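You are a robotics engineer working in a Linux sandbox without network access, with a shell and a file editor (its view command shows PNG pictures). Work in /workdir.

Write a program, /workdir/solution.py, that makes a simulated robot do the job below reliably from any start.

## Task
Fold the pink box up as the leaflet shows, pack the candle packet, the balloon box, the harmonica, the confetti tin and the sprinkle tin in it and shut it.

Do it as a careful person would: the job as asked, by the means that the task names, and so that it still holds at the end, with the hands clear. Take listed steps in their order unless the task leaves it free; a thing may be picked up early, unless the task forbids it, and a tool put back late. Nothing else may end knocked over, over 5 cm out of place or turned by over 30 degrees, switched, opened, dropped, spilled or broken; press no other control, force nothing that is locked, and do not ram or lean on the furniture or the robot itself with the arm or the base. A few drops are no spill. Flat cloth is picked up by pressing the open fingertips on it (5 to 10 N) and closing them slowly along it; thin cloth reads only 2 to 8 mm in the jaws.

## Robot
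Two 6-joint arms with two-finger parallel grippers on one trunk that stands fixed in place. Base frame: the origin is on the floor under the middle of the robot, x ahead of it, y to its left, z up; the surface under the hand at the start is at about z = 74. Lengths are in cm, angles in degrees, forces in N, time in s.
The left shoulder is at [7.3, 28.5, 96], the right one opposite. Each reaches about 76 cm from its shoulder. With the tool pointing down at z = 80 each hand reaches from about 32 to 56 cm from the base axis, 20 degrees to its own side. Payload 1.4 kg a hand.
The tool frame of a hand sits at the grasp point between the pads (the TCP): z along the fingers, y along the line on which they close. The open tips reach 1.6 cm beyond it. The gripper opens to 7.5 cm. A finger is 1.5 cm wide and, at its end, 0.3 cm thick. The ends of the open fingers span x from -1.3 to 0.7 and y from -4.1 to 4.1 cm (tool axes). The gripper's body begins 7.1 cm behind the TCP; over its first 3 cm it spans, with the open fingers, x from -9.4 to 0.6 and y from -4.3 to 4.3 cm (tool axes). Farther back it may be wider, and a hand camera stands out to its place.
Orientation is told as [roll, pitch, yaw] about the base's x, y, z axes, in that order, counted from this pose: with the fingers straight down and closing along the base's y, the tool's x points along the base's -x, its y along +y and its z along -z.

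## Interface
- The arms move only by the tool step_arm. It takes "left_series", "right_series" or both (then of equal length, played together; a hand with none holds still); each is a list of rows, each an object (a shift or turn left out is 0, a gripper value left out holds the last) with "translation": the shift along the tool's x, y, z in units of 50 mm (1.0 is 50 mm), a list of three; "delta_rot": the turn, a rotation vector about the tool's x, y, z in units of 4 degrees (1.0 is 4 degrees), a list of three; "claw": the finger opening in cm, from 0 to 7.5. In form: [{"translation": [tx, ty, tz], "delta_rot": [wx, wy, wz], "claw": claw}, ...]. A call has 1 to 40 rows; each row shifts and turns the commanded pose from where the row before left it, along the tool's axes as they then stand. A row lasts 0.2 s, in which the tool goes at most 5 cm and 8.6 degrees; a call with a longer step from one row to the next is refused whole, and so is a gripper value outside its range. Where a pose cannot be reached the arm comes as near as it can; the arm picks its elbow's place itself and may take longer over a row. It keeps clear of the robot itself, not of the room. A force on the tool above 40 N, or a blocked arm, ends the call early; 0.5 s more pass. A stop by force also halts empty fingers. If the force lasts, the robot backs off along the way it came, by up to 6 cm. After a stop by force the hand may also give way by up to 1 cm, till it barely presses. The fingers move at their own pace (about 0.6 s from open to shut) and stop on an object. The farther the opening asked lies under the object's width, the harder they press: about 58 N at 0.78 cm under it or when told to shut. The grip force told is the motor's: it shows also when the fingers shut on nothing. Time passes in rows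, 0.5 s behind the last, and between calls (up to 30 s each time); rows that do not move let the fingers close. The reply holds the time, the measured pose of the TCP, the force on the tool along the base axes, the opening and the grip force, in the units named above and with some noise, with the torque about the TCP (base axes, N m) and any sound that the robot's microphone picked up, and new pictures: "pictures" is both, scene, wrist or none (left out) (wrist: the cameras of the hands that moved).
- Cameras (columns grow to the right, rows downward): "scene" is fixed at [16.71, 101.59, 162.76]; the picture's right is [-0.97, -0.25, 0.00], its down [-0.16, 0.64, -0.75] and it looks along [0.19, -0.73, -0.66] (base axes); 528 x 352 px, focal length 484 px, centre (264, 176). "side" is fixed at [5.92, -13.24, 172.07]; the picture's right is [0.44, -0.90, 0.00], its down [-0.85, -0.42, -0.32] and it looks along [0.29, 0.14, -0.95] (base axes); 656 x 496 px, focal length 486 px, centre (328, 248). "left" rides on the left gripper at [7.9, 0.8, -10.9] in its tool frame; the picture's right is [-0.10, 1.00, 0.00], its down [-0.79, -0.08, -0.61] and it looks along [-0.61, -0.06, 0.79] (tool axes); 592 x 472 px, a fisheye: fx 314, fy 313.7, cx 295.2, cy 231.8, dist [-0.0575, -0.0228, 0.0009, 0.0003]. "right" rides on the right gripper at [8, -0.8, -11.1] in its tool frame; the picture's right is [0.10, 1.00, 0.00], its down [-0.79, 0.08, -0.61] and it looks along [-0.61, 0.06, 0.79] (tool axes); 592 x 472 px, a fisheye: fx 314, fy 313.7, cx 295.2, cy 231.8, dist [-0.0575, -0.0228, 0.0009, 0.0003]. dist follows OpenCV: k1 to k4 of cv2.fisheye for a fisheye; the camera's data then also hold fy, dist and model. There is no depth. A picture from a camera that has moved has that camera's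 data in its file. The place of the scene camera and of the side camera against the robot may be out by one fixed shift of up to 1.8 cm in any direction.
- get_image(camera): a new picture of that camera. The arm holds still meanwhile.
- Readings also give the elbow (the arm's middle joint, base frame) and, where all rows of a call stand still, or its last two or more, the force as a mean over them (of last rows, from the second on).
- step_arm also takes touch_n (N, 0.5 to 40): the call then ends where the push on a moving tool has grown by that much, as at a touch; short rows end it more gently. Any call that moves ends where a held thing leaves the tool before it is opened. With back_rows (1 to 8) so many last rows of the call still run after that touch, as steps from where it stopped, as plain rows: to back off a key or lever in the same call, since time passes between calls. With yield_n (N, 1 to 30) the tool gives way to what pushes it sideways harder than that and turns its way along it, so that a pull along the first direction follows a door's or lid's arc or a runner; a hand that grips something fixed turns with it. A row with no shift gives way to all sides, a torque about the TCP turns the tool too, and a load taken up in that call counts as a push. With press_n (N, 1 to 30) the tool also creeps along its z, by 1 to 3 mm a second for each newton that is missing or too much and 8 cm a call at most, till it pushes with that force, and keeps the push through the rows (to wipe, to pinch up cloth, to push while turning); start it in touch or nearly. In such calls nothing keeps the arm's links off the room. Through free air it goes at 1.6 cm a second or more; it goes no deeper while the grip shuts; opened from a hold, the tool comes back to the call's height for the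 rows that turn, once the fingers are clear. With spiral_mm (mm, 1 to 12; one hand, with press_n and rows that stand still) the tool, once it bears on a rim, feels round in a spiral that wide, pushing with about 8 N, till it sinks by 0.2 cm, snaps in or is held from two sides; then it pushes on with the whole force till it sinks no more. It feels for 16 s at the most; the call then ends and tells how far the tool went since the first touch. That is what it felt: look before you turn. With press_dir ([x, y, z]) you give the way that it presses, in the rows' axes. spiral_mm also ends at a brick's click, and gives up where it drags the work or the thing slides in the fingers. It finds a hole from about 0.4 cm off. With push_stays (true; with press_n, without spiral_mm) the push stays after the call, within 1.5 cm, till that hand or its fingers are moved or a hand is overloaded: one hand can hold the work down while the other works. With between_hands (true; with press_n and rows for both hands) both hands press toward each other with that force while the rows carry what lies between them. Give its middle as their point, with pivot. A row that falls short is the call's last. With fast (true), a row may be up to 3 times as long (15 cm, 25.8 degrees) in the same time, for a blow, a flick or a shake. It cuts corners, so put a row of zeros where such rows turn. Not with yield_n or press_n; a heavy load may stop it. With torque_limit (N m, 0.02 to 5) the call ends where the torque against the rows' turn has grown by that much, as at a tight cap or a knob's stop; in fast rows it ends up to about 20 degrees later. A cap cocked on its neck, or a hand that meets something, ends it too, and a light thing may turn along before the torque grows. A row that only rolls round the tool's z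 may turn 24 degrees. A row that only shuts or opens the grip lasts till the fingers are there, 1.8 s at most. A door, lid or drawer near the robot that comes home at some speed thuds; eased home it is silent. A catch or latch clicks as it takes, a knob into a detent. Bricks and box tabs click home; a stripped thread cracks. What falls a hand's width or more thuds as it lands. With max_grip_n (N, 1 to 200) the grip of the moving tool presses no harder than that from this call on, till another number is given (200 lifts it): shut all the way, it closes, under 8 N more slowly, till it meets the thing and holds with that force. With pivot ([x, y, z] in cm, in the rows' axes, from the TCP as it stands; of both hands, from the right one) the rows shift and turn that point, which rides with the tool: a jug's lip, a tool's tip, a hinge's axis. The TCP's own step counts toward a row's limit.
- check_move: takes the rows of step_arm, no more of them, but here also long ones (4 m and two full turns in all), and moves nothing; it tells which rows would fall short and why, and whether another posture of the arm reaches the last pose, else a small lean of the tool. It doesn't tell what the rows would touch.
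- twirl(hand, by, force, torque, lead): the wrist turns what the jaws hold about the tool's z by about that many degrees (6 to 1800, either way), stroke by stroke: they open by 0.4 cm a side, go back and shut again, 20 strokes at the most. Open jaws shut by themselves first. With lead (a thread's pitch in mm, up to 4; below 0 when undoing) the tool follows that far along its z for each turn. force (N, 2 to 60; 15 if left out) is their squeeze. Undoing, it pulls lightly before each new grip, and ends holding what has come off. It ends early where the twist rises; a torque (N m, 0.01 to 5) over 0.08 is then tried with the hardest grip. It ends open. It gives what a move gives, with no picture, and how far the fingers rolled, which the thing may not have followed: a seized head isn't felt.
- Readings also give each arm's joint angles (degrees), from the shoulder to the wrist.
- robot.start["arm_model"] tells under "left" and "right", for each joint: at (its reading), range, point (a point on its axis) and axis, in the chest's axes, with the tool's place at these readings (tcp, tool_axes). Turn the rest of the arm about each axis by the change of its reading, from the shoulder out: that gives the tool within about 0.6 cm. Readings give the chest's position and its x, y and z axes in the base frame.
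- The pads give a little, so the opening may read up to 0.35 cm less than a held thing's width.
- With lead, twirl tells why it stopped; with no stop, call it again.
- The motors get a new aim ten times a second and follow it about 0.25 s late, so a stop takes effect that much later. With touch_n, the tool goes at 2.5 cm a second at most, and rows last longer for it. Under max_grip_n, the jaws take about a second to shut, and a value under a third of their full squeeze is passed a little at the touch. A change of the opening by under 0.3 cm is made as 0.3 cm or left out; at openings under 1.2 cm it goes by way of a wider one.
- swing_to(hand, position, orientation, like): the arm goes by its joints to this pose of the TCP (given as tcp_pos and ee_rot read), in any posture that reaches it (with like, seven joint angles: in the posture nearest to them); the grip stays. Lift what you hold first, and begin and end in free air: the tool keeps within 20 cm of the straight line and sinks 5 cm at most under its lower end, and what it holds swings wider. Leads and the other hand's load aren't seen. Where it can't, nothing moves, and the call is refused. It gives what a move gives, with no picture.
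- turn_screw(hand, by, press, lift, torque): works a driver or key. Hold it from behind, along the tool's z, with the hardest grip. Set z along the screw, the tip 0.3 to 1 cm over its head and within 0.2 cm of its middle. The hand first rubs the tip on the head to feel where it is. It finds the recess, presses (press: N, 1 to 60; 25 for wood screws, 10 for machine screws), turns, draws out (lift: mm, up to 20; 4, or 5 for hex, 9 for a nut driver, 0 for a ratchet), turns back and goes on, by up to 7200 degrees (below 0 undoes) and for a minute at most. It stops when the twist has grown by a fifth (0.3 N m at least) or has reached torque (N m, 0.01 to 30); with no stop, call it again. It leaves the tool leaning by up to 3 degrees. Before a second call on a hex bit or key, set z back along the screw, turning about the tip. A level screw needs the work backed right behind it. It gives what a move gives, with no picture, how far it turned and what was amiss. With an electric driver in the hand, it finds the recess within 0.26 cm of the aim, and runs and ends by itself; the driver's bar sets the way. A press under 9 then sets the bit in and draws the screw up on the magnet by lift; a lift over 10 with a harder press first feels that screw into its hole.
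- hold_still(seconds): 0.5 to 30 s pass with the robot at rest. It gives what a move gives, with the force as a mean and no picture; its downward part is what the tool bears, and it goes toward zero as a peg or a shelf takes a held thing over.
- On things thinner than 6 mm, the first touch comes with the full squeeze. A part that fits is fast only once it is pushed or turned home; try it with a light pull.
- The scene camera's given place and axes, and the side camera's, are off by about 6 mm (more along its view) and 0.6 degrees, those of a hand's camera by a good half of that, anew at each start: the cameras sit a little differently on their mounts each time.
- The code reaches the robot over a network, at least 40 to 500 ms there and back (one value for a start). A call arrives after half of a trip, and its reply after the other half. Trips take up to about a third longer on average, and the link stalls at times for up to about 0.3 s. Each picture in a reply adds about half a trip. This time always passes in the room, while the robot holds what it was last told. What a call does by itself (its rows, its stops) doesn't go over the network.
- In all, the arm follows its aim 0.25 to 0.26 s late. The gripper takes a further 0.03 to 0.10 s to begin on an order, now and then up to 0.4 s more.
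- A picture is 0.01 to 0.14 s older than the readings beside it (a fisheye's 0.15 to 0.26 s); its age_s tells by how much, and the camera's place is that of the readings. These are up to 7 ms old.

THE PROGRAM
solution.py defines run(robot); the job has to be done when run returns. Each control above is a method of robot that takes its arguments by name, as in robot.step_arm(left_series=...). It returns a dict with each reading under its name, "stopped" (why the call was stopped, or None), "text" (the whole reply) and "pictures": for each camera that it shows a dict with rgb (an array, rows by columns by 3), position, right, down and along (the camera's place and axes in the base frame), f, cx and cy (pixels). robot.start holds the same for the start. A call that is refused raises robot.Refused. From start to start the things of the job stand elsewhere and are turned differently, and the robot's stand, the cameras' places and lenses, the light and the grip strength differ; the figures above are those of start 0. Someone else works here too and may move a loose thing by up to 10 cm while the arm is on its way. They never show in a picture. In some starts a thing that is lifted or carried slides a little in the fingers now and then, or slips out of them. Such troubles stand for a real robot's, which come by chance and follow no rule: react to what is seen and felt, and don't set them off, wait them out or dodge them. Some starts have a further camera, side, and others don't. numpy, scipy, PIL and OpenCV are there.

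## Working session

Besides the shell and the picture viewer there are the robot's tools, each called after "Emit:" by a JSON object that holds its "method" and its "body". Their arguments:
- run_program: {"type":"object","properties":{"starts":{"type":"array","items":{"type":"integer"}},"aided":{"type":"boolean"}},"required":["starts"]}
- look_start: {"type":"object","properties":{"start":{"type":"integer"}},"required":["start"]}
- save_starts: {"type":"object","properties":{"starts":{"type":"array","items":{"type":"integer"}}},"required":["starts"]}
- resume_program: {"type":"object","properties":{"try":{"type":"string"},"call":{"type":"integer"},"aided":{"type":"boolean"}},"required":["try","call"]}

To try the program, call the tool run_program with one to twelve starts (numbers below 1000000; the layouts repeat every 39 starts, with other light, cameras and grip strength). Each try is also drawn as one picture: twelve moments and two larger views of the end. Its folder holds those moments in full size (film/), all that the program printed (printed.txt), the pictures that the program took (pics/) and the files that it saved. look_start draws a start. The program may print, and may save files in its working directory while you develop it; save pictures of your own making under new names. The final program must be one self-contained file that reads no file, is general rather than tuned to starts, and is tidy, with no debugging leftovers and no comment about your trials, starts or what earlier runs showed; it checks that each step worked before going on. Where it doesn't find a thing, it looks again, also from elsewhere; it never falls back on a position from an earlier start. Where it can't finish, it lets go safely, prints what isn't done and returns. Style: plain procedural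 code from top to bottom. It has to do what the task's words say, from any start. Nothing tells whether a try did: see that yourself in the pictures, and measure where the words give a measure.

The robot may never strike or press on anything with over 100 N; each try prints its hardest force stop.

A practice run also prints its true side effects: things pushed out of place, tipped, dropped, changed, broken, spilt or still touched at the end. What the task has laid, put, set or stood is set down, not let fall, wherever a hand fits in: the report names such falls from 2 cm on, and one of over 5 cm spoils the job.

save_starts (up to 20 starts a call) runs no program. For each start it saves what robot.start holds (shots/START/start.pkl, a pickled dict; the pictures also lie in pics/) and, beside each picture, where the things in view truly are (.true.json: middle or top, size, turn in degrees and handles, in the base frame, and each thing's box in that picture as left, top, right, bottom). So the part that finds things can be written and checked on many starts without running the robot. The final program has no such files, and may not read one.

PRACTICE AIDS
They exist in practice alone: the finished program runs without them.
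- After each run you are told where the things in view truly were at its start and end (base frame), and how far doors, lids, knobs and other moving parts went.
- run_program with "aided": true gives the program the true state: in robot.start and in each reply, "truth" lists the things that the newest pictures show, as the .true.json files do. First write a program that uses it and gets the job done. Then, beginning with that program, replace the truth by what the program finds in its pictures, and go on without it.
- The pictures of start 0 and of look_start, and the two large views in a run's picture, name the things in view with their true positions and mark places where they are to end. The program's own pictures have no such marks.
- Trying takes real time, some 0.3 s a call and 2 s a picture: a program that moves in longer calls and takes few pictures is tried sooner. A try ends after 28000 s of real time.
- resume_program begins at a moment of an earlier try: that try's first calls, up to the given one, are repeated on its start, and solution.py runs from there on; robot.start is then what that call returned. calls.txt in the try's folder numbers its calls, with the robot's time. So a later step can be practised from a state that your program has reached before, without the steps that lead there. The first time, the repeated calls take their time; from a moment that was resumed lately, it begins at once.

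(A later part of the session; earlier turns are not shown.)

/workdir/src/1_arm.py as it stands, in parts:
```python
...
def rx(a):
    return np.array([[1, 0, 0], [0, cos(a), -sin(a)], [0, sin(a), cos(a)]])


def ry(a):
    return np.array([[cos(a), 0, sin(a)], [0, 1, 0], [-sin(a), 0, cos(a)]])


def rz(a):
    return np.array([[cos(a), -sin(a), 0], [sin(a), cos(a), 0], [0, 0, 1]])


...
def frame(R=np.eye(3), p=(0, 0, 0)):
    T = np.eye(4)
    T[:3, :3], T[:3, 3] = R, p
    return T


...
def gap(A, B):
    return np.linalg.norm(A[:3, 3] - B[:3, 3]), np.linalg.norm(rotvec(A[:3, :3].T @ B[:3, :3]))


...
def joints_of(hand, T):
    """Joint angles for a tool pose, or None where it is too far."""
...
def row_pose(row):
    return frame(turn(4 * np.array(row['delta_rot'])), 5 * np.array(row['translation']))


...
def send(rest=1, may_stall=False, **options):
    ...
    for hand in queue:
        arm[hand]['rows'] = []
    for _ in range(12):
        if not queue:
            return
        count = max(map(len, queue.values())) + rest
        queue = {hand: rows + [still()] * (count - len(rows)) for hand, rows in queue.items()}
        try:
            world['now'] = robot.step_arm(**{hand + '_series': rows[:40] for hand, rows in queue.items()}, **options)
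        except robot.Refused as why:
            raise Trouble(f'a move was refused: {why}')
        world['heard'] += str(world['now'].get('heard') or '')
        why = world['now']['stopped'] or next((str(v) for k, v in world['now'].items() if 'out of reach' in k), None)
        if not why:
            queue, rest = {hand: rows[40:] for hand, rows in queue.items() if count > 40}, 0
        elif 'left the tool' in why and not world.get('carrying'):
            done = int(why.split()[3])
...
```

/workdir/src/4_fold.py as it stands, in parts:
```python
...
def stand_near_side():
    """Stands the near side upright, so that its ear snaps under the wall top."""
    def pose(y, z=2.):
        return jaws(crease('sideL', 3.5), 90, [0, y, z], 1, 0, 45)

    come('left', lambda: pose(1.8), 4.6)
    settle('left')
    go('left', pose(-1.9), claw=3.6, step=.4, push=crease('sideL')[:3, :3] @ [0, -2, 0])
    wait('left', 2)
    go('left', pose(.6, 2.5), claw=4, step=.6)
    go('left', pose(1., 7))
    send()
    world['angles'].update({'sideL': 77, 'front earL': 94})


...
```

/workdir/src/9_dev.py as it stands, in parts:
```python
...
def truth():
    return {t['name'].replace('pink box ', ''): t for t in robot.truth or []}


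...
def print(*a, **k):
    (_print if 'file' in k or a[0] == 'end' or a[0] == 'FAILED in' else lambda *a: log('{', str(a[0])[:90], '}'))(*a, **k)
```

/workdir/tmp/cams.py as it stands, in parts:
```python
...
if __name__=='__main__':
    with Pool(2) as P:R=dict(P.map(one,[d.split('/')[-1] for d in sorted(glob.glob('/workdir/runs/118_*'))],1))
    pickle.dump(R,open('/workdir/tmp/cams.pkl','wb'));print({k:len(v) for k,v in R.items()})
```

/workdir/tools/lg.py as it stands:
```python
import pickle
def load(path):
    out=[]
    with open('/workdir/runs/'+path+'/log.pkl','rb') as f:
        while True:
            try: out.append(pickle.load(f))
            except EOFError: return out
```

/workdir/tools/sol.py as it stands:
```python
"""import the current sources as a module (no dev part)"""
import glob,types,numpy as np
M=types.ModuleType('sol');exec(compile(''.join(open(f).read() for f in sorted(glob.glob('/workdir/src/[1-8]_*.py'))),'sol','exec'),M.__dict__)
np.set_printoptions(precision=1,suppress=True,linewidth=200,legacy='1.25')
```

```bash
cd /workdir && sed -i 's/off={h:ck\[0\]\[h\]\[.offset.\] for h in M.HANDS}/off={h:ck[0][h]["offset"] for h in M.HANDS}\n    for h in M.HANDS: M.arm[h]["base"]=ck[0][h].get("base",np.zeros(3))/' tools/w.py && sed -n 420,660p src/4_fold.py; for a in "49 259 280" "62 182 199" "66 234 256" "39 175 198" "40 206 230" "52 218 240"; do set -- $a; echo == $1; python tools/w.py 123_start$1 $2 $3 fr,top,in right | grep " r"; done
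```

```text
    def pose(flip, z=0.):
        return jaws(crease('front') @ frame(rz(90), [0, -.45, WALL + .1]), 90, [0, 0, z], flip)

    flip, _ = choose('left', lambda flip, _: [pose(flip)], (0,))
    come('left', lambda: pose(flip, 1.4), 0, or_else=[SPRUNG])
    if angle('inner') < 80:
        raise Trouble('the tabs have not caught')
    settle('left')
    go('left', pose(flip), step=.3)
    for force in (10, 20, 30):
        go('left', push=[0, 0, -force], rows=4)
    send()
    lift_off('left')
    if 'click' in world['heard']:
        world['angles'].update(LOCKED)
    look('left', or_else=[SPRUNG])
    world['locked'] = 'click' in world['heard'] and angle('inner') > 80


def lock_front():
    """Rolls the front wall over the ears and locks it, going on from wherever an earlier attempt has left it."""
    if angle('front') > 20:
        review('left', or_else=[SPRUNG])
    if angle('inner') < 80:
        world['heard'] = ''
        anchor()
        raise_front()
        lift_off('left')
        stand_near_side()
        stand_far_side()
        roll_hood()
        squeeze_front()
        catch_tabs()
    elif 'click' not in world['heard']:
        regrip_front()
        catch_tabs()
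    press_home()


# ---------------------------------------------------------------- the back wall and the lid

def side_grip(flip, out=0.):
    return jaws(crease('sideR', 1.7 + out), 90, [0, 0, 3.1 + out], flip, 0, 45 if flip < 0 else 37)


def hold_side(flip):
    """The right hand takes the far side near the front and holds the box down; with flip 1 it is clear of the lid's way."""
    come('right', lambda: side_grip(flip, 1.5), 3., height=4)
    settle('right')
    go('right', side_grip(flip), step=.6)
    go('right', claw=0)
    wait('right', 3)
    send()
    if not .03 < opening('right') < 1:
        raise Trouble('the side is not between the fingers')
    go('right', push=[0, 0, -10], rows=3)
    send()


def free_side(flip):
    go('right', rows=3)
    go('right', claw=2.5)
    wait('right', 2)
    go('right', side_grip(flip, 1.8), step=1)
    go('right', shift(side_grip(flip, 3), -5 * world['box'][:3, 1]))
    send()


def tuck_ear(end):
    """Folds a back ear flat against its side, so that it springs back no further than square."""
    sx, name = (-1 if end == 'L' else 1), 'back ear' + end
    start = angle(name) - 38

    def pose(a, flip, lean, z=2.3):
        return jaws(world['box'] @ frame(rz(90), [sx * (9.65 - 2.9 * sin(a)), 6.33 + 2.9 * cos(a), z]), 90, [0, 0, 0], flip, 0, lean)

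    way = choose('left', lambda *way: [pose(start, *way, 9), pose(start, *way), pose(90, *way), pose(155, *way)], (0, 15, -15) if end == 'L' else (0, 15, 25, 35))
    come('left', lambda: pose(start, *way), 0)
    settle('left')
    axes = world['box'][:3, :3]
    for a in np.linspace(start, 150, 9)[1:]:
        go('left', pose(a, *way), step=1., push=axes @ [-sx * cos(a), -sin(a), 0])
    go('left', pose(157, *way), push=axes @ [sx * 2.5, 0, 0], rows=2)
    send()
    go('left', pose(140, *way), rows=2)
    go('left', pose(140, *way, 9))
    go('left', claw=7.5, rows=3)
    wait('left', 2)
    world['angles'][name] = 90
    look('left', name)


def lid_pose(total):
    """The lid's pose when it has turned by so much in all: the back wall stands up first."""
    back = min(total, 88)
    return world['box'] @ folded({'back': back, 'lid': total - back})['lid']


def lid_turn():
    return angle('back') + angle('lid')


def lift_lid():
    """Raises back wall and lid by a wing, far enough for a finger to get under them."""
    def pose(total, flip, z=1.1):
        return jaws(lid_pose(total) @ frame(rz(90), [-9.22, 17.5, 0]), 90, [0, 0, z], flip, 0, 35)

    flip, _ = choose('left', lambda flip, _: [pose(total, flip) for total in (0, 30, 56)], (0,))
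    come('left', lambda: pose(lid_turn(), flip), 3)
    settle('left')
    go('left', claw=0)
    wait('left', 4)
    send(max_grip_n=20)
    for total in np.linspace(lid_turn(), 56, 11)[1:]:
        go('left', pose(total, flip), step=1.5, push=lid_pose(total)[:3, 2] * 1.5)
    for total in (49, 42, 35):
        go('left', pose(total, flip), step=1.5)
    go('left', claw=3)
    wait('left', 2)
    go('left', pose(35, flip, 7))
    send(max_grip_n=200)
    world['angles'].update(back=12)
    look('left', 'back')


def lid_finger(total, flip, lean, off=0.):
    """Pose of the left hand with its fingertips on the outside of the lid, near the flap."""
    rise, inward = np.interp(total, (30, 170), (55, 63)), np.interp(total, (100, 140), (2.3, 3))
    place = put(inv(world['box']) @ lid_pose(total), [0, 23, 0]) - polar(inward, max(total, rise + 23), -.3 - off)
    return jaws(world['box'], rise, place, flip, 0, lean)


def push_lid(goal, last):
    """Puts a finger behind the lid and pushes it round to goal. Returns the flip and lean, which serve up to last."""
    way = choose('left', lambda *way: [lid_finger(total, *way) for total in (lid_turn(), goal, last)], (0, 15, -15, 30, -30))
    come('left', lambda: lid_finger(lid_turn(), *way, 2.5), 0)
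    go('left', lid_finger(lid_turn(), *way, 1), step=1.5)
    for total in np.linspace(lid_turn(), goal, int((goal - lid_turn()) / 10) + 2)[1:]:
        go('left', lid_finger(total, *way), push=lid_pose(total)[:3, 2] * 2, step=1.2)
    send()
    return way


def stand_lid():
    """Creases the back wall and the lid, and lets them spring back to where they rest."""
    way = push_lid(115, 115)
    for total in (110, 90, 70, 55):
        go('left', lid_finger(total, *way), step=1.5)
    go('left', lid_finger(55, *way, 3))
    lift_off('left')
    go('left', claw=7.5, rows=3)
    world['angles'].update(back=42, lid=7)
    look('left', 'back')


def horn(rise, flip, depth=.8, by=(0, 0, 0)):
    """Pose and opening of the right hand with its inner finger hooked over the front wall like a shoehorn."""
    claw = (.8 * cos(rise) + .93) / sin(rise) + .2
    return jaws(world['box'] @ frame(rz(180), [0, -5.85, 4.18]), rise, polar(-depth, rise) + by, flip, -claw / 2), claw


def hook_front():
    flip, _ = choose('right', lambda flip, _: [horn(38, flip)[0], horn(68, flip)[0]], (0,))
    come('right', lambda: horn(38, flip, by=(0, 3, 1.5))[0], horn(38, flip)[1], height=3)
    go('right', horn(38, flip, by=(0, .7, .4))[0], step=1)
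    settle('right')
    go('right', horn(38, flip, by=(0, -.3, .3))[0], step=.4)
    send()
    world['box'] = shift(world['box'], .15 * world['box'][:3, 1])
    go('right', horn(38, flip)[0], rows=3)
    send()
    return flip


def shut_lid():
    """The left hand lowers the lid while the right one guides the flap in behind the front wall."""
    def lower(total, down, back=.3, rows=3):
        go('left', shift(lid_finger(total, *way), back * world['box'][:3, 1]), push=[0, 0, -down], step=.8, rows=rows)
        send()

    def guide(rise):
        pose, claw = horn(rise, flip)
        go('right', pose, push=2 * world['box'][:3, 1], point=(0, 0, -2), claw=claw, step=.5, rows=3)
        send()

    def stuck():
        return (where('left') - arm['left']['aim'])[2, 3]

    def reached():
        return 170 + (lid_finger(170, *way) - where('left'))[2, 3] / .163

    hold_side(1)
    way = push_lid(142, 175)
    free_side(1)
    lower(150, 1, 0)
    world['angles'].update(back=86, lid=64)
    flip = hook_front()
    lower(156, 1, 0)
    for rise in (48, 58, 68):
        guide(rise)
    for total in (158, 163, 168, 172, 174, 176, 178, 180):
        lower(total, 2.5)
        if stuck() > (.7 if total < 165 else 2):
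            guide(77)
            lower(total + 2, 2.5)
        elif total == 168:
            guide(68)
        if reached() > 170.5 or stuck() > 2.6:
            break
    last = 180 if reached() > 168 else int(reached()) + 6
    lower(max(last - 6, reached() + 1), 2)
    go('right', horn(60, flip, depth=-.7)[0], claw=2.2, step=.5, rows=4)
    go('right', horn(60, flip, depth=-4)[0])
    send()
    if last == 180:
        lower(180, 3)
        lower(180, 7)
    for total in (180, 177, 172, 165, 155, 135, 115, 95):
        if total <= last:
            lower(total, 0, rows=2)
    go('left', lid_finger(95, *way, 3))
    lift_off('left')
    go('right', claw=7.5)
    lift_off('right', 5)
    world['angles'].update(back=50, lid=45)
    aside('left')


def lid_is_shut():
    """Whether the box has the outline of a shut one, and none of the coloured things shows."""
    states = [{'back': back, 'lid': lid, 'flap': flap} for back, lid, flap in ((87, 95, 84), (85, 78, 60), (83, 55, 55), (60, 50, 55), (45, 25, 55))]
    showing = set(find_things(review('right', or_else=states), eye('right'))) - {'harmonica'}
    if lid_turn() < 173 or showing:
        world['angles']['lid'] = min(angle('lid'), 80)
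        look('right', 'back', 'lid')
        return False
    return True
== 49
260 fr=0 top=55 in=1 @41.1,14.2/2 r-0.5,-10.9,9.2 F0,0,0 w7.5  
262 fr=0 top=55 in=1 @41.1,14.2/2 r-0.5,-9.3,2.5 F0,1,-1 w7.5  
263 fr=0 top=55 in=1 @41.1,14.2/2 r0.3,-9.0,2.8 F0,0,-1 w7.5  
264 fr=0 top=55 in=1 @41.1,14.2/2 r-0.2,-9.5,2.4 F0,-1,1 w7.5  
265 fr=0 top=55 in=1 @41.1,14.2/2 r-0.1,-9.4,2.5 F-1,-2,1 w7.5  
266 fr=4 top=56 in=1 @41.1,14.2/2 r-0.3,-7.6,2.9 F1,6,2 w7.5  
267 fr=9 top=57 in=1 @41.1,14.3/2 r-0.2,-7.5,3.1 F0,3,3 w7.5  
268 fr=4 top=59 in=1 @41.1,14.6/2 r-0.4,-8.1,3.4 F0,0,0 w7.5 t hand): the arm was blocked (hand on  
270 fr=53 top=90 in=3 @41.1,14.8/2 r0.1,-2.5,7.9 F2,4,-2 w7.5  
271 fr=11 top=56 in=1 @41.1,14.8/2 r0.5,-7.8,3.3 F1,0,0 w7.5  
272 fr=15 top=56 in=1 @41.1,14.8/2 r-0.2,-6.8,2.1 F-1,1,0 w7.5  
273 fr=32 top=57 in=1 @41.1,14.8/2 r-0.2,-6.0,2.4 F1,7,0 w7.5  
274 fr=39 top=57 in=1 @41.1,14.9/2 r-0.2,-6.1,2.3 F2,10,-3 w6.5  
275 fr=40 top=59 in=1 @41.1,14.9/2 r-0.1,-6.4,2.3 F3,13,-7 w5.5  
276 fr=19 top=81 in=1 @41.1,15.0/2 r-0.1,-7.1,1.0 F0,13,-7 w5.6  
277 fr=19 top=81 in=1 @41.1,15.0/2 r-0.5,-7.6,0.4 F-1,1,-17 w5.6  
== 62
183 fr=0 top=56 in=1 @41.0,14.4/1 r-0.4,-10.8,9.4 F1,0,-2 w7.5  
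185 fr=0 top=56 in=1 @41.0,14.4/1 r-0.2,-9.3,2.7 F1,1,0 w7.5  
186 fr=1 top=62 in=1 @41.0,14.4/1 r-0.1,-7.7,3.0 F2,5,1 w7.5  
187 fr=7 top=62 in=1 @41.0,14.4/1 r-0.0,-7.6,3.2 F1,3,2 w7.5  
188 fr=7 top=59 in=1 @41.0,14.7/1 r-0.2,-7.7,3.7 F0,1,1 w7.5 t hand): the arm was blocked (hand on  
190 fr=50 top=90 in=3 @41.0,14.8/1 r0.2,-2.5,7.8 F1,5,-2 w7.5  
191 fr=11 top=43 in=-0 @41.0,14.8/1 r0.6,-7.0,3.5 F1,-1,-2 w7.5  
192 fr=15 top=42 in=-0 @41.0,14.8/1 r-0.2,-5.8,2.5 F2,3,0 w7.5  
193 fr=16 top=42 in=-0 @41.0,14.8/1 r0.5,-2.6,4.1 F2,2,0 w7.5  
194 fr=16 top=42 in=-0 @41.0,14.8/1 r0.0,-2.2,2.8 F1,3,0 w6.4  
195 fr=16 top=42 in=-0 @41.0,14.8/1 r-0.2,-2.6,1.7 F1,1,0 w5.4  
196 fr=16 top=42 in=-0 @41.0,14.8/1 r-0.0,-3.9,0.7 F1,0,0 w5.4  
197 fr=13 top=42 in=-0 @41.0,14.8/1 r-0.8,-3.9,0.1 F-2,-2,-12 w5.4  
== 66
235 fr=1 top=52 in=1 @41.3,14.1/2 r-0.0,-10.7,9.3 F0,0,-1 w7.5  
237 fr=1 top=52 in=1 @41.3,14.1/2 r-0.3,-9.4,2.4 F2,1,-1 w7.5  
238 fr=1 top=52 in=1 @41.3,14.1/2 r0.1,-8.9,2.9 F0,2,0 w7.5  
239 fr=1 top=52 in=1 @41.3,14.1/2 r-0.1,-9.4,2.4 F0,0,0 w7.5  
240 fr=1 top=52 in=1 @41.3,14.1/2 r0.1,-9.4,2.5 F0,1,0 w7.5  
241 fr=1 top=56 in=1 @41.3,14.1/2 r0.0,-7.6,3.0 F1,5,1 w7.5  
242 fr=8 top=56 in=1 @41.3,14.1/2 r0.1,-7.4,3.3 F1,3,3 w7.5  
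243 fr=8 top=57 in=1 @41.3,14.6/1 r-0.1,-7.8,3.7 F0,0,0 w7.5 t hand): the arm was blocked (hand on  
245 fr=51 top=86 in=3 @41.2,14.9/1 r-0.0,-3.5,7.2 F3,6,0 w7.5  
246 fr=17 top=53 in=2 @41.2,14.9/1 r0.6,-7.9,3.0 F0,-1,0 w7.5  
247 fr=18 top=53 in=2 @41.2,14.9/1 r0.2,-6.8,2.5 F1,2,-1 w7.5  
248 fr=33 top=53 in=2 @41.2,14.9/1 r0.1,-6.0,2.7 F2,7,-1 w7.5  
249 fr=40 top=55 in=2 @41.2,14.9/1 r0.2,-6.0,2.6 F2,9,-4 w6.5  
250 fr=42 top=56 in=2 @41.2,15.0/2 r0.0,-6.4,2.5 F4,14,-8 w5.5  
251 fr=17 top=82 in=2 @41.2,15.0/2 r0.1,-7.1,0.9 F2,12,-9 w5.5  
252 fr=16 top=82 in=2 @41.2,15.0/2 r-0.3,-7.5,0.5 F-2,0,-16 w5.6  
== 39
176 fr=0 top=47 in=2 @40.9,14.2/2 r-0.7,-10.8,9.2 F0,0,0 w7.5  
178 fr=0 top=47 in=2 @40.9,14.2/2 r-0.3,-9.3,2.5 F1,0,0 w7.5  
179 fr=2 top=53 in=3 @40.9,14.2/2 r-0.1,-7.7,3.0 F0,6,0 w7.5  
180 fr=9 top=54 in=3 @40.9,14.2/2 r-0.1,-7.5,3.2 F-2,2,4 w7.5  
181 fr=20 top=62 in=3 @41.0,14.2/2 r-0.5,-6.7,4.1 F0,6,3 w7.5  
182 fr=52 top=62 in=2 @41.0,14.2/2 r-0.6,-5.1,5.5 F2,9,-3 w7.5  
183 fr=78 top=58 in=2 @41.0,14.2/2 r-0.6,-3.0,5.6 F1,6,-4 w7.5  
184 fr=28 top=46 in=2 @41.0,14.2/2 r-0.2,-7.9,2.6 F1,1,-1 w7.5  
185 fr=30 top=46 in=2 @41.0,14.2/2 r-0.4,-6.1,2.1 F0,2,0 w7.5  
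186 fr=60 top=44 in=2 @41.0,14.2/2 r-0.3,-4.5,2.8 F1,5,-2 w7.5  
187 fr=86 top=39 in=2 @41.0,14.2/2 r-0.1,-3.5,2.7 F0,6,-1 w6.5  
188 fr=91 top=38 in=1 @41.0,14.2/2 r-0.1,-3.6,2.2 F1,8,-4 w5.4  
189 fr=91 top=38 in=1 @41.0,14.2/2 r0.1,-3.7,1.2 F2,6,-5 w5.4  
190 fr=88 top=48 in=4 @41.0,14.2/2 r-0.3,-4.5,0.2 F-1,-2,-15 w5.4  
== 40
207 fr=0 top=46 in=1 @41.4,14.3/1 r-0.3,-11.1,9.2 F1,0,0 w7.5  
209 fr=0 top=46 in=1 @41.4,14.3/1 r-0.1,-9.4,2.6 F1,1,0 w7.5  
210 fr=0 top=46 in=1 @41.4,14.3/1 r-0.2,-9.0,2.7 F0,0,0 w7.5  
211 fr=3 top=54 in=2 @41.4,14.3/1 r-0.1,-7.6,3.0 F1,5,1 w7.5  
212 fr=9 top=54 in=2 @41.4,14.3/1 r-0.0,-7.4,3.2 F0,3,3 w7.5  
213 fr=17 top=54 in=2 @41.4,14.3/1 r0.0,-6.8,4.1 F0,6,2 w7.5  
214 fr=65 top=54 in=1 @41.4,14.3/1 r-0.1,-4.3,6.0 F2,6,-3 w7.5  
215 fr=86 top=52 in=-0 @41.4,14.3/1 r-0.1,-2.6,5.6 F0,6,-5 w7.5  
216 fr=32 top=45 in=-0 @41.4,14.3/1 r0.1,-7.8,2.6 F-1,0,0 w7.5  
217 fr=34 top=45 in=-0 @41.4,14.3/1 r-0.2,-5.9,2.2 F0,1,0 w7.5  
218 fr=64 top=42 in=-0 @41.4,14.3/1 r-0.1,-4.3,2.7 F4,6,-2 w7.5  
219 fr=86 top=39 in=-0 @41.4,14.3/1 r0.0,-3.3,2.6 F2,6,-1 w6.4  
220 fr=91 top=38 in=-0 @41.4,14.3/1 r0.0,-3.6,2.2 F1,7,-3 w5.5  
221 fr=90 top=38 in=-0 @41.4,14.3/1 r0.1,-3.7,1.3 F2,5,-5 w5.5  
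222 fr=87 top=49 in=3 @41.4,14.3/1 r-0.3,-4.5,0.2 F0,0,-16 w5.5  
== 52
219 fr=0 top=50 in=2 @41.4,13.9/1 r-0.5,-10.9,9.3 F-1,0,-1 w7.5  
221 fr=0 top=50 in=2 @41.4,13.9/1 r-0.2,-9.2,2.6 F0,1,0 w7.5  
222 fr=2 top=55 in=2 @41.4,13.9/1 r-0.2,-7.6,2.9 F1,6,0 w7.5  
223 fr=7 top=55 in=2 @41.4,13.9/1 r-0.1,-7.4,3.1 F0,4,3 w7.5  
224 fr=21 top=59 in=2 @41.4,13.9/1 r-0.0,-6.7,4.0 F0,7,2 w7.5  
225 fr=63 top=59 in=2 @41.4,13.9/1 r-0.1,-4.3,6.0 F0,7,0 w7.5  
226 fr=80 top=57 in=2 @41.4,13.9/1 r-0.0,-2.9,5.6 F1,6,-4 w7.5  
227 fr=30 top=50 in=2 @41.4,13.9/1 r0.1,-7.8,2.6 F0,0,0 w7.5  
228 fr=34 top=50 in=2 @41.4,13.9/1 r-0.4,-5.9,2.2 F1,2,0 w7.5  
229 fr=60 top=47 in=2 @41.4,13.9/1 r-0.2,-4.5,2.5 F3,7,-1 w7.5  
230 fr=85 top=42 in=1 @41.4,13.9/1 r-0.2,-3.4,2.5 F3,7,-2 w6.5  
231 fr=91 top=40 in=1 @41.4,13.9/1 r-0.1,-3.6,2.0 F3,7,-2 w5.4  
232 fr=91 top=40 in=1 @41.4,13.9/1 r0.2,-3.6,1.1 F2,5,-3 w5.4  
233 fr=88 top=48 in=2 @41.4,13.9/1 r-0.1,-4.4,0.2 F-1,-1,-14 w5.4  
```

```bash
cd /workdir && for d in runs/117_* runs/118_*; do echo -n "${d##*/} "; grep CREASE_HOOD $d/trace.txt | grep -oE "(>[0-9]+ \[[0-9]+ top=[0-9]+(\([0-9]+\))?)" | tail -2 | sed -E 's/\[[0-9]+ //' | tr '\n' ' '; grep CLOSE_FRONT $d/trace.txt | grep -oE "swing\(right\).{0,60}" | head -1; echo; done | grep -v '^$'; python - <<'E'
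import sys;sys.path.insert(0,'/workdir/tools')
from lg import load
for run,n in (('123_start49',268),('123_start62',188),('123_start66',243),('123_start39',181)):
    for e in load(run):
        if e[0]=='call' and e[1]==n: print(run,len(e[3]['right_series']),e[4]['text'][:900].replace('\n',' | '))
E
```

```text
117_start0 
117_start1 
117_start10 swing(right) <STOP 251 stopped in row 5 (right hand): the arm was blocke
117_start13 swing(right) >93 stand_near_side [243 fr=87 top=48 in=3 sL=51 sR=53 feL=
117_start15 swing(right) <STOP 240 stopped in row 5 (right hand): the arm was blocke
117_start2 
117_start23 swing(right) <STOP 179 stopped in row 5 (right hand): the arm was blocke
117_start27 
117_start30 
117_start31 swing(right) >79 stand_near_side [248 fr=89 top=48 in=1 sL=53 sR=56 feL=
117_start33 
117_start8 
118_start0 >96 top=44 >114 top=60 swing(right) >79 stand_near_side [208 @40,14/2] stand_far_side [213 sL=8
118_start1 >83 top=35 >101 top=49 swing(right) >90 stand_near_side stand_far_side [242 sL=77] [249 sR=77] 
118_start10 >94 top=39 >113 top=56 swing(right) <STOP 241 stopped in row 5 (right hand): the arm was blocke
118_start13 >90 top=36 >104 top=49 swing(right) >79 stand_near_side [247 @41,14/2] stand_far_side [253 sL=7
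118_start15 >93 top=41 >115 top=56 swing(right) <STOP 228 stopped in row 5 (right hand): the arm was blocke
118_start2 >94 top=43 >115 top=59 swing(right) >98 stand_near_side [225 @41,15/2] stand_far_side [232 sL=7
118_start23 >90 top=37 >106 top=51 swing(right) <STOP 190 stopped in row 5 (right hand): the arm was blocke
118_start27 
118_start30 
118_start31 >98 top=43 >114 top=61 swing(right) >89 stand_near_side [235 top=66(52) @41,15/2] stand_far_sid
118_start33 >92 top=38 >108 top=51 swing(right) <STOP 234 stopped in row 5 (right hand): the arm was blocke
118_start8 >88 top=39 >112 top=52 swing(right) >93 stand_near_side [270 @41,14/2] stand_far_side [277 sL=7
123_start49 5 time_s: 675.9 | left_tcp_pos: [40.27, 19.1, 75.91] | left_ee_rot: [-27.5, -21.8, 7.5] | left_contact_force: [-0.2, -0.1, 0.1] | left_moment: [-0.05, -0.02, -0.01] | left_grip_width: 0.0 | left_grasp_force: 40.8 | left_joint angles: [6.2, 29.4, 0.0, 131.5, -8.4, 68.3, 13.7] | left_elbow: [20.89, 28.38, 119.0] | right_tcp_pos: [40.03, 7.06, 79.97] | right_ee_rot: [27.2, -30.4, -10.7] | right_contact_force: [-0.4, -0.2, -0.4] | right_moment: [-0.07, 0.0, 0.0] | right_grip_width: 7.5 | right_grasp_force: 0.0 | right_joint angles: [46.2, 37.3, 0.0, 106.8, -3.4, 97.3, 46.8] | right_elbow: [18.5, -17.01, 116.97] | right joints allow a turn about the tool's z of: [70.0, -170.0] | chest position: [-0.0, 0.0, 96.01] | chest axes: [[1.0, 0.0, 0.0], [0.0, 1.0, 0.0], [0.0, 0.0, 1.0]] | stops so far: 2, the hardest at 40 N | stopped in row 5 (right hand): the arm was blocked (hand on something outside); the commanded pose is now the measured 
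123_start62 5 time_s: 506.0 | left_tcp_pos: [40.23, 19.9, 76.16] | left_ee_rot: [-32.7, -15.0, 14.4] | left_contact_force: [0.1, 0.0, 0.6] | left_moment: [-0.03, -0.02, 0.0] | left_grip_width: 0.0 | left_grasp_force: 44.8 | left_joint angles: [2.2, 31.1, 0.0, 129.0, -4.3, 63.0, 18.1] | left_elbow: [21.59, 29.4, 118.61] | right_tcp_pos: [39.55, 7.6, 80.54] | right_ee_rot: [30.7, -28.9, -13.1] | right_contact_force: [0.2, -1.3, -1.1] | right_moment: [-0.03, 0.02, 0.0] | right_grip_width: 7.51 | right_grasp_force: 0.1 | right_joint angles: [46.4, 36.2, 0.0, 108.4, -5.5, 95.7, 49.3] | right_elbow: [18.1, -17.31, 117.3] | right joints allow a turn about the tool's z of: [60.0, -170.0] | chest position: [-0.01, -0.0, 96.01] | chest axes: [[1.0, 0.0, 0.0], [0.0, 1.0, 0.0], [0.0, 0.0, 1.0]] | stops so far: 2, the hardest at 40 N | stopped in row 5 (right hand): the arm was blocked (hand on something outside); the commanded pose is now the measured on
123_start66 5 time_s: 812.3 | left_tcp_pos: [40.61, 18.66, 76.93] | left_ee_rot: [-31.5, -25.5, 10.9] | left_contact_force: [-0.2, -0.4, 0.5] | left_moment: [-0.03, -0.03, -0.02] | left_grip_width: 0.0 | left_grasp_force: 40.6 | left_joint angles: [6.0, 27.2, 0.0, 135.7, -16.1, 66.9, 16.6] | left_elbow: [20.0, 28.51, 119.5] | right_tcp_pos: [40.12, 7.08, 80.03] | right_ee_rot: [28.1, -27.5, -10.8] | right_contact_force: [0.1, 0.1, -0.1] | right_moment: [-0.05, -0.02, 0.0] | right_grip_width: 7.47 | right_grasp_force: 0.5 | right_joint angles: [45.1, 37.8, 0.0, 105.4, -1.5, 94.2, 47.4] | right_elbow: [18.8, -17.1, 116.91] | right joints allow a turn about the tool's z of: [70.0, -170.0] | chest position: [-0.0, -0.0, 95.99] | chest axes: [[1.0, 0.0, 0.0], [0.0, 1.0, 0.0], [0.0, 0.0, 1.0]] | stops so far: 1 | stopped in row 5 (right hand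): the arm was blocked (hand on something outside); the commanded pose is now the measured one
123_start39 5 time_s: 487.3 | left_tcp_pos: [39.1, 19.65, 74.7] | left_ee_rot: [-26.8, -11.4, 9.6] | left_contact_force: [-1.2, 0.9, 27.1] | left_moment: [-0.12, -0.14, 0.01] | left_grip_width: 0.0 | left_grasp_force: 40.1 | left_joint angles: [4.7, 33.9, 0.0, 125.2, 3.0, 66.9, 15.2] | left_elbow: [22.71, 28.6, 117.91] | right_tcp_pos: [39.76, 7.17, 79.97] | right_ee_rot: [28.5, -28.0, -9.7] | right_contact_force: [0.0, -6.4, -2.6] | right_moment: [-0.13, 0.01, 0.03] | right_grip_width: 7.5 | right_grasp_force: 0.2 | right_joint angles: [45.4, 37.4, 0.0, 106.5, -2.9, 93.7, 46.5] | right_elbow: [18.71, -17.21, 117.0] | right joints allow a turn about the tool's z of: [70.0, -170.0] | chest position: [-0.03, -0.02, 96.02] | chest axes: [[1.0, 0.0, 0.0004], [0.0, 1.0, 0.0003], [-0.0004, -0.0003, 1.0]] | stops so far: 1, the hardest at 40 N
```

```bash
cd /workdir && cat > tmp/cmd.py <<'E'
import sys,glob,pickle;sys.path.insert(0,'/workdir/tools')
from lg import load
from sol import *
for d in sorted(glob.glob('/workdir/runs/118_*')+glob.glob('/workdir/runs/123_*')):
    f=sorted(glob.glob(d+'/*_raise_front.ck'),key=lambda s:int(s.split('/')[-1].split('_')[0]))
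    if not f: continue
    a,w,n=pickle.load(open(f[0],'rb'));C=a['right']['command'];out=[];k=0;prev=None
    for e in load(d.split('/')[-1]):
        if e[0]!='call' or e[1]<=n or e[2]!='step_arm' or 'right_series' not in e[3]: continue
        for r in e[3]['right_series']: C=C@M.row_pose(r)
        r=e[4];ro,p,y=r['right_ee_rot'];T=M.frame(M.rz(y)@M.ry(p)@M.rx(ro)@M.DOWN,r['right_tcp_pos'])
        t={x['name'].replace('pink box ',''):x for x in r.get('truth') or []}
        g=M.gap(C,T if not r['stopped'] else prev)
        if g[0]>1.5: out.append('%s%.1f/%.0f fr%.0f,%.0f m%.1f'%('STOP ' if r['stopped'] else '',*g,t['front wall']['now'],t['wall top']['now'],M.gap(T,prev)[0]));k+=1
        prev=T
        if r['stopped'] or k>=5: break
    print(d.split('/')[-1],' | '.join(out))
E
python tmp/cmd.py
```

```text
118_start0 4.6/8 fr0,59 m1.9 | 4.0/6 fr7,59 m0.5 | 7.1/12 fr21,73 m1.4 | 4.5/8 fr49,71 m2.0 | 4.1/7 fr53,71 m0.9
118_start1 4.5/8 fr3,54 m1.8 | 4.1/6 fr9,54 m0.4 | 7.2/13 fr25,54 m1.3 | 3.7/7 fr67,53 m2.9 | 3.0/4 fr80,52 m1.6
118_start10 4.7/8 fr4,56 m1.6 | 4.2/6 fr9,56 m0.4 | STOP 8.8/10 fr6,58 m0.3
118_start13 4.6/8 fr2,55 m1.6 | 4.0/6 fr9,55 m0.5 | 7.0/12 fr24,61 m1.4 | 4.1/8 fr56,60 m2.3 | 3.4/6 fr65,59 m1.1
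118_start15 4.6/8 fr2,56 m1.8 | 4.1/6 fr8,56 m0.5 | STOP 8.7/9 fr4,58 m0.3
118_start2 4.5/8 fr1,64 m1.6 | 4.1/6 fr9,64 m0.6 | 6.1/11 fr31,74 m1.9 | 4.5/8 fr41,73 m1.1 | 4.9/9 fr48,73 m0.7
118_start23 4.6/8 fr2,54 m1.7 | 4.2/6 fr7,54 m0.4 | STOP 8.8/10 fr6,52 m0.1
118_start31 4.5/8 fr0,66 m1.7 | 3.9/6 fr9,66 m0.6 | 6.1/11 fr29,74 m1.8 | 4.3/8 fr42,74 m1.0 | 4.9/9 fr44,74 m0.4
118_start33 4.5/8 fr2,55 m1.5 | 4.1/6 fr9,55 m0.4 | STOP 8.5/9 fr7,52 m0.3
118_start8 4.5/8 fr3,55 m1.9 | 4.1/6 fr8,55 m0.3 | 7.7/12 fr20,55 m1.0 | 5.9/11 fr46,55 m1.8 | 2.8/5 fr86,49 m2.9
123_start39 4.5/8 fr2,53 m1.7 | 4.0/6 fr9,54 m0.5 | 7.3/12 fr20,62 m1.2 | 4.8/9 fr52,62 m2.3 | 3.0/5 fr78,58 m2.3
123_start40 4.5/8 fr3,54 m1.5 | 4.1/6 fr9,54 m0.4 | 7.5/13 fr17,54 m1.1 | 4.2/8 fr65,54 m3.2 | 3.2/4 fr86,52 m2.0
123_start49 4.6/8 fr4,56 m1.9 | 4.2/6 fr9,57 m0.4 | STOP 8.8/10 fr4,59 m0.4
123_start52 4.5/8 fr2,55 m1.6 | 4.1/6 fr7,55 m0.4 | 7.5/13 fr21,59 m1.2 | 4.0/8 fr63,59 m3.2 | 3.2/5 fr80,57 m1.7
123_start62 4.6/8 fr1,62 m1.6 | 4.1/6 fr7,62 m0.5 | STOP 8.5/9 fr7,59 m0.5
123_start66 4.4/8 fr1,56 m1.8 | 4.0/6 fr8,56 m0.5 | STOP 8.3/9 fr8,57 m0.7
```

```bash
cd /workdir && cat > tmp/cmd2.py <<'E'
import sys,glob,pickle;sys.path.insert(0,'/workdir/tools')
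from lg import load
from sol import *
rows=[]
def P(r,h):
    ro,p,y=r[h+'_ee_rot'];return M.frame(M.rz(y)@M.ry(p)@M.rx(ro)@M.DOWN,r[h+'_tcp_pos'])
for d in sorted(glob.glob('/workdir/runs/11[78]_*')+glob.glob('/workdir/runs/123_*')):
    C={};prev={}
    for e in load(d.split('/')[-1]):
        if e[0]!='call' or e[2] in('get_image','check_move'): continue
        r=e[4];k=e[3]
        if e[2]=='swing_to':
            h=k['hand'];ro,p,y=k['orientation'];C[h]=M.frame(M.rz(y)@M.ry(p)@M.rx(ro)@M.DOWN,k['position'])
        for h in M.HANDS:
            if h+'_series' in k and h in C:
                C0=C[h]
                for x in k[h+'_series']: C[h]=C[h]@M.row_pose(x)
                T=P(r,h);bl='blocked' in (r['stopped'] or '') and h in r['stopped']
                if r['stopped'] and not bl: continue
                U=prev[h] if bl else T
                qc,q=M.joints_of(h,C[h]),M.joints_of(h,U)
                if qc is None or q is None: continue
                dc=C[h][:3,3]-C0[:3,3];dm=T[:3,3]-prev[h][:3,3]
                rows.append((bl,d[14:],e[1],h,*M.gap(C[h],U),np.linalg.norm(dc),np.linalg.norm(dm),dm@dc/max(np.linalg.norm(dc),.01),np.linalg.norm(r[h+'_contact_force']),qc-q,len(k[h+'_series']),C[h][:3,3]-U[:3,3]))
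        for h in M.HANDS:
            prev[h]=P(r,h)
            if r['stopped']: C[h]=prev[h]
pickle.dump(rows,open('/workdir/tmp/cmd2.pkl','wb'))
np.set_printoptions(precision=1,suppress=True)
f=lambda x:print(x[0],x[1],x[2],x[3][0],'err%.1f/%.0f cmd%.1f mv%.1f al%.1f F%.0f'%x[4:10],x[10],x[11],x[12])
for x in rows:
    if x[0]: f(x)
ok=[x for x in rows if not x[0] and x[4]>7.5]
print(len(ok))
for x in sorted(ok,key=lambda x:-np.hypot(*x[12][:2]))[:8]: f(x)
print()
for x in sorted(ok,key=lambda x:-x[12][2])[:8]: f(x)
print()
for x in sorted([x for x in ok if x[6]>3],key=lambda x:x[7])[:8]: f(x)
E
python tmp/cmd2.py
```

```text
True 117_start10 251 r err9.1/10 cmd4.8 mv0.4 al0.2 F0 [ 3.9 -2.8 -7.   0.7 -1.5  2.4] 5 [0.1 6.1 6.7]
True 117_start15 240 r err8.9/10 cmd4.8 mv0.3 al0.1 F0 [ 3.7 -2.6 -7.2  1.1 -1.6  2.1] 5 [0.1 5.9 6.7]
True 117_start23 179 r err8.7/10 cmd4.6 mv0.2 al0.1 F1 [ 3.6 -2.5 -7.2  0.8 -1.3  2. ] 5 [0.1 5.8 6.5]
True 118_start10 241 r err8.8/10 cmd4.7 mv0.3 al0.2 F2 [ 3.6 -2.7 -7.1  1.  -1.4  2.1] 5 [0.3 5.8 6.6]
True 118_start15 228 r err8.7/9 cmd4.6 mv0.3 al0.1 F1 [ 3.9 -2.2 -7.6  1.8 -1.   2. ] 5 [0.  5.9 6.3]
True 118_start23 190 r err8.8/10 cmd4.7 mv0.1 al0.0 F1 [ 3.6 -2.9 -6.7  0.4 -1.4  1.9] 5 [0.2 5.8 6.7]
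True 118_start33 234 r err8.5/9 cmd4.6 mv0.3 al0.2 F0 [ 3.6 -2.4 -7.1  1.1 -1.3  1.6] 5 [0.4 5.7 6.3]
True 123_start49 268 r err8.8/10 cmd4.7 mv0.4 al0.1 F1 [ 3.6 -2.5 -7.4  1.2 -1.1  2.1] 5 [0.3 5.9 6.5]
True 123_start49 373 r err8.7/16 cmd3.7 mv1.1 al-0.8 F1 [ 3.3 -0.9 -1.8 -8.6 -9.   3.5] 5 [-3.   7.2  3.9]
True 123_start62 188 r err8.5/9 cmd4.5 mv0.5 al0.5 F2 [ 3.7 -2.1 -7.7  1.7 -1.2  1.9] 5 [0.3 5.8 6.2]
True 123_start66 243 r err8.3/9 cmd4.4 mv0.7 al0.6 F0 [ 3.9 -2.3 -7.2  1.7 -1.1  2.3] 5 [0.1 5.7 6. ]
436
False 123_start66 304 r err49.5/35 cmd8.7 mv8.9 al7.8 F1 [-70.2 -28.3  24.9  25.6 -22.9 -46. ] 10 [ -5.  -48.7   6.8]
False 118_start2 282 r err49.1/36 cmd7.5 mv9.5 al8.4 F2 [-69.  -27.8  33.4  16.3 -23.  -46.8] 10 [ -4.3 -48.8   2.8]
False 123_start66 302 r err49.4/34 cmd49.1 mv0.8 al0.1 F2 [-70.7 -39.6  37.9  23.1 -22.5 -46.8] 30 [ -9.1 -47.9   8. ]
False 118_start2 279 r err48.9/35 cmd51.2 mv8.8 al3.0 F2 [-69.7 -36.5  38.6  17.9 -23.5 -47.1] 36 [ -7.6 -48.    5.8]
False 117_start13 394 r err14.3/23 cmd16.6 mv1.5 al1.5 F25 [-0.3  8.8  5.6  8.4 -5.2  0.2] 10 [-8.  -7.9 -8.8]
False 117_start13 395 r err14.3/23 cmd0.0 mv0.0 al0.0 F26 [-0.3  8.8  5.6  8.4 -5.2  0.2] 3 [-8.  -7.9 -8.8]
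False 117_start13 396 r err14.3/23 cmd0.0 mv0.0 al0.0 F25 [-0.3  8.8  5.6  8.4 -5.2  0.2] 3 [-8.  -7.9 -8.8]
False 117_start13 397 r err14.3/23 cmd0.0 mv0.0 al0.0 F26 [-0.3  8.8  5.6  8.4 -5.2  0.2] 3 [-8.  -7.9 -8.8]

False 123_start49 377 r err16.5/24 cmd9.0 mv0.0 al-0.0 F8 [ -2.4 -28.   25.6 -19.9 -10.5  -0.9] 10 [-0.6  0.  16.5]
False 123_start49 383 l err9.7/3 cmd6.1 mv5.1 al5.1 F0 [  1.7  -5.2 -15.5  17.3  -1.5   2.1] 4 [ 2.8 -1.6  9.2]
False 123_start49 387 l err9.3/3 cmd5.8 mv5.5 al5.5 F1 [  2.6  -5.  -15.4  17.   -1.6   2.7] 4 [ 2.7 -1.7  8.8]
False 123_start49 385 l err9.0/4 cmd8.4 mv8.0 al8.0 F2 [  2.5  -9.1 -11.4  17.3  -2.    2.5] 11 [ 2.7 -1.6  8.4]
False 123_start49 375 r err9.0/23 cmd11.4 mv2.5 al2.2 F9 [ -1.  -14.8  21.3 -28.3  -9.7   0. ] 10 [0.2 3.5 8.3]
False 123_start49 379 l err8.6/3 cmd22.9 mv22.4 al20.8 F1 [  1.6  -0.8 -19.1  18.1  -1.8   1.4] 18 [ 2.  -1.1  8.2]
False 123_start49 381 l err8.7/3 cmd19.1 mv18.4 al18.4 F1 [  2.3  -8.1 -10.7  16.4  -2.    2.1] 11 [ 2.4 -2.   8.2]
False 123_start66 302 r err49.4/34 cmd49.1 mv0.8 al0.1 F2 [-70.7 -39.6  37.9  23.1 -22.5 -46.8] 30 [ -9.1 -47.9   8. ]

False 123_start49 377 r err16.5/24 cmd9.0 mv0.0 al-0.0 F8 [ -2.4 -28.   25.6 -19.9 -10.5  -0.9] 10 [-0.6  0.  16.5]
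False 118_start31 476 r err7.6/13 cmd7.4 mv0.4 al0.4 F13 [0.2 4.5 2.1 2.9 8.  0.3] 7 [-2.8 -2.8 -6.5]
False 118_start13 494 r err7.7/12 cmd7.5 mv0.4 al0.4 F12 [0.2 4.5 2.2 2.7 7.8 0.2] 7 [-2.8 -2.6 -6.7]
False 117_start31 382 r err8.7/14 cmd8.9 mv0.4 al0.4 F11 [0.1 5.  2.5 5.5 3.6 0.2] 6 [-3.6 -4.  -6.9]
False 123_start40 369 r err8.8/14 cmd8.8 mv0.4 al0.4 F12 [0.3 4.8 2.7 5.2 4.1 0.2] 6 [-3.7 -3.7 -7. ]
False 123_start39 459 r err7.6/13 cmd7.4 mv0.4 al0.4 F12 [0.2 4.9 1.2 3.6 7.8 0.2] 7 [-2.6 -2.6 -6.6]
False 123_start52 506 r err7.7/12 cmd7.5 mv0.4 al0.4 F12 [0.3 4.  3.1 2.4 7.8 0.3] 7 [-3.  -2.6 -6.6]
False 118_start31 379 r err9.0/14 cmd8.9 mv0.4 al0.4 F12 [0.2 5.1 2.3 6.2 3.9 0.2] 6 [-3.8 -4.  -7.1]
```

```bash
cd /workdir && grep -n "^def \|^[A-Z_]* = " src/3_see.py | tr '\n' ' ' | cut -c1-1500; echo; sed -n '/^def render/,/^def review/p' src/3_see.py | head -190; sed -n '/^def review/,/^def [a-z_]*(/p' src/3_see.py
```

```text
5:SEEN_TIPS = np.array([[.62, -3.9, 1.55], [.62, 3.9, 1.55]]) 6:DOUBT = (1, 1, .2, .6, .6, 3)        # how far the camera may be from where it is thought to be, against the box 7:MIDWAY = np.array([0, 20, 95, 65, 90, 0.])      # a posture in which the fingers are read about right 8:USUAL_ERROR = (0, 0, .6, 0, 0, 0, 0, .15, 0, 0, 0, 0, 0, 0, -.2)      # joints, camera's place and axes, shoulder's place 9:ERROR_SPREAD = (.5, .5, .5, 2.5, 2, 2.5, .22, .22, .55, .3, .3, .3, .2, .2, .2) 10:TEAL = np.array([.77, 1., .955]) 11:AROUND = np.array([(cos(a), sin(a)) for a in np.arange(0, 360, 11.25)]) 15:def project(picture, camera, points): 27:def camera_of(picture): 32:def eye(hand): 36:def coloured(picture, hand): 52:def take(hand): 56:def from_above(picture, camera, image, z, step): 63:def clear_view(picture, hand): 81:def draw(picture, camera, angles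): 100:def expected_edges(picture, camera, angles): 115:def sample(image, pixels, order=1): 119:def find_edges(picture, camera, angles, width): 136:def misfit(picture, camera, angles, found): 141:def fit_edges(picture, camera, angles, loose, widths, doubt): 165:def agreement(picture, camera, angles): 169:def slide(picture, camera, angles, reach): 183:def scan(picture, camera, angles, names): 190:def fit_box(picture, camera, names, or_else): 209:def look(hand, *names, or_else=()): 238:def review(hand, *names, or_else=()): 247:def tip_pixels(picture, hand): 262:def calibrate(): 299:VIEWS = [(2, 3, 14, 0, 0, 0), (0, 0, 9, 10, 25, 55), (3, 

def review(hand, *names, or_else=()):
    """Looks at the whole box from above."""
    place = put(world['box'], [0, -2, 17])
    poses = [at(tool(bearing(hand, place), lean), place) for lean in range(0, 60, 4)]
    hover(hand, next((T for T in poses if ease(hand, T) > 6), poses[-1]), 7.5, height=0)
    wait(hand)
    return look(hand, *names, or_else=or_else)


def tip_pixels(picture, hand):
```

```bash
cd /workdir && python - <<'E'
import sys;sys.path.insert(0,'/workdir/tools')
from lg import load
for e in load('123_start49'):
    if e[0]=='call' and 371<=e[1]<=379:
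        r=e[4]; print(e[1],e[2],[ (k,len(v)) for k,v in e[3].items() if 'series' in k],r.get('left_tcp_pos'),r.get('left_contact_force'),r.get('right_contact_force'),(r.get('stopped') or '')[:330])
for e in load('123_start49'):
    if e[0]=='call' and e[1] in (226,268): print(e[4]['stopped'])
E
```

```text
371 step_arm [('right_series', 5)] [39.95, 25.45, 75.16] [-0.4, 1.3, 23.5] [3.6, -7.4, 2.2] 
372 step_arm [('right_series', 5)] [39.94, 25.45, 75.15] [-0.2, 1.7, 24.6] [1.9, -8.5, 2.6] 
373 step_arm [('right_series', 5)] [40.52, 25.08, 75.78] [-1.4, 0.1, 0.0] [0.2, -0.8, -0.1] stopped in row 4 (right hand): the arm was blocked (hand on something outside); the commanded pose is now the measured one
374 step_arm [('left_series', 5)] [39.87, 25.65, 75.05] [0.8, -1.3, 22.5] [0.3, -0.5, 0.4] 
375 step_arm [('right_series', 10)] [39.87, 25.66, 75.04] [0.9, 0.3, 23.8] [-0.5, -8.6, -0.1] 
376 step_arm [('left_series', 10)] [39.93, 25.25, 75.38] [-0.3, 0.2, 24.3] [0.9, -7.0, -1.3] 
377 step_arm [('right_series', 10)] [39.92, 25.26, 75.38] [-0.4, 0.5, 25.1] [1.3, -8.0, -1.8] 
378 swing_to [] [39.93, 25.26, 75.39] [-0.5, -1.6, 24.7] [0.8, 0.0, 0.1] 
379 step_arm [('left_series', 18)] [29.32, 37.49, 90.81] [-0.4, -0.2, -0.3] [-0.1, 0.5, -0.9] 
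stopped in row 11 (left hand): the force on the tool passed its limit at 40 N (the readings are from after the stop); the commanded pose is now the measured one
stopped in row 5 (right hand): the arm was blocked (hand on something outside); the commanded pose is now the measured one
```

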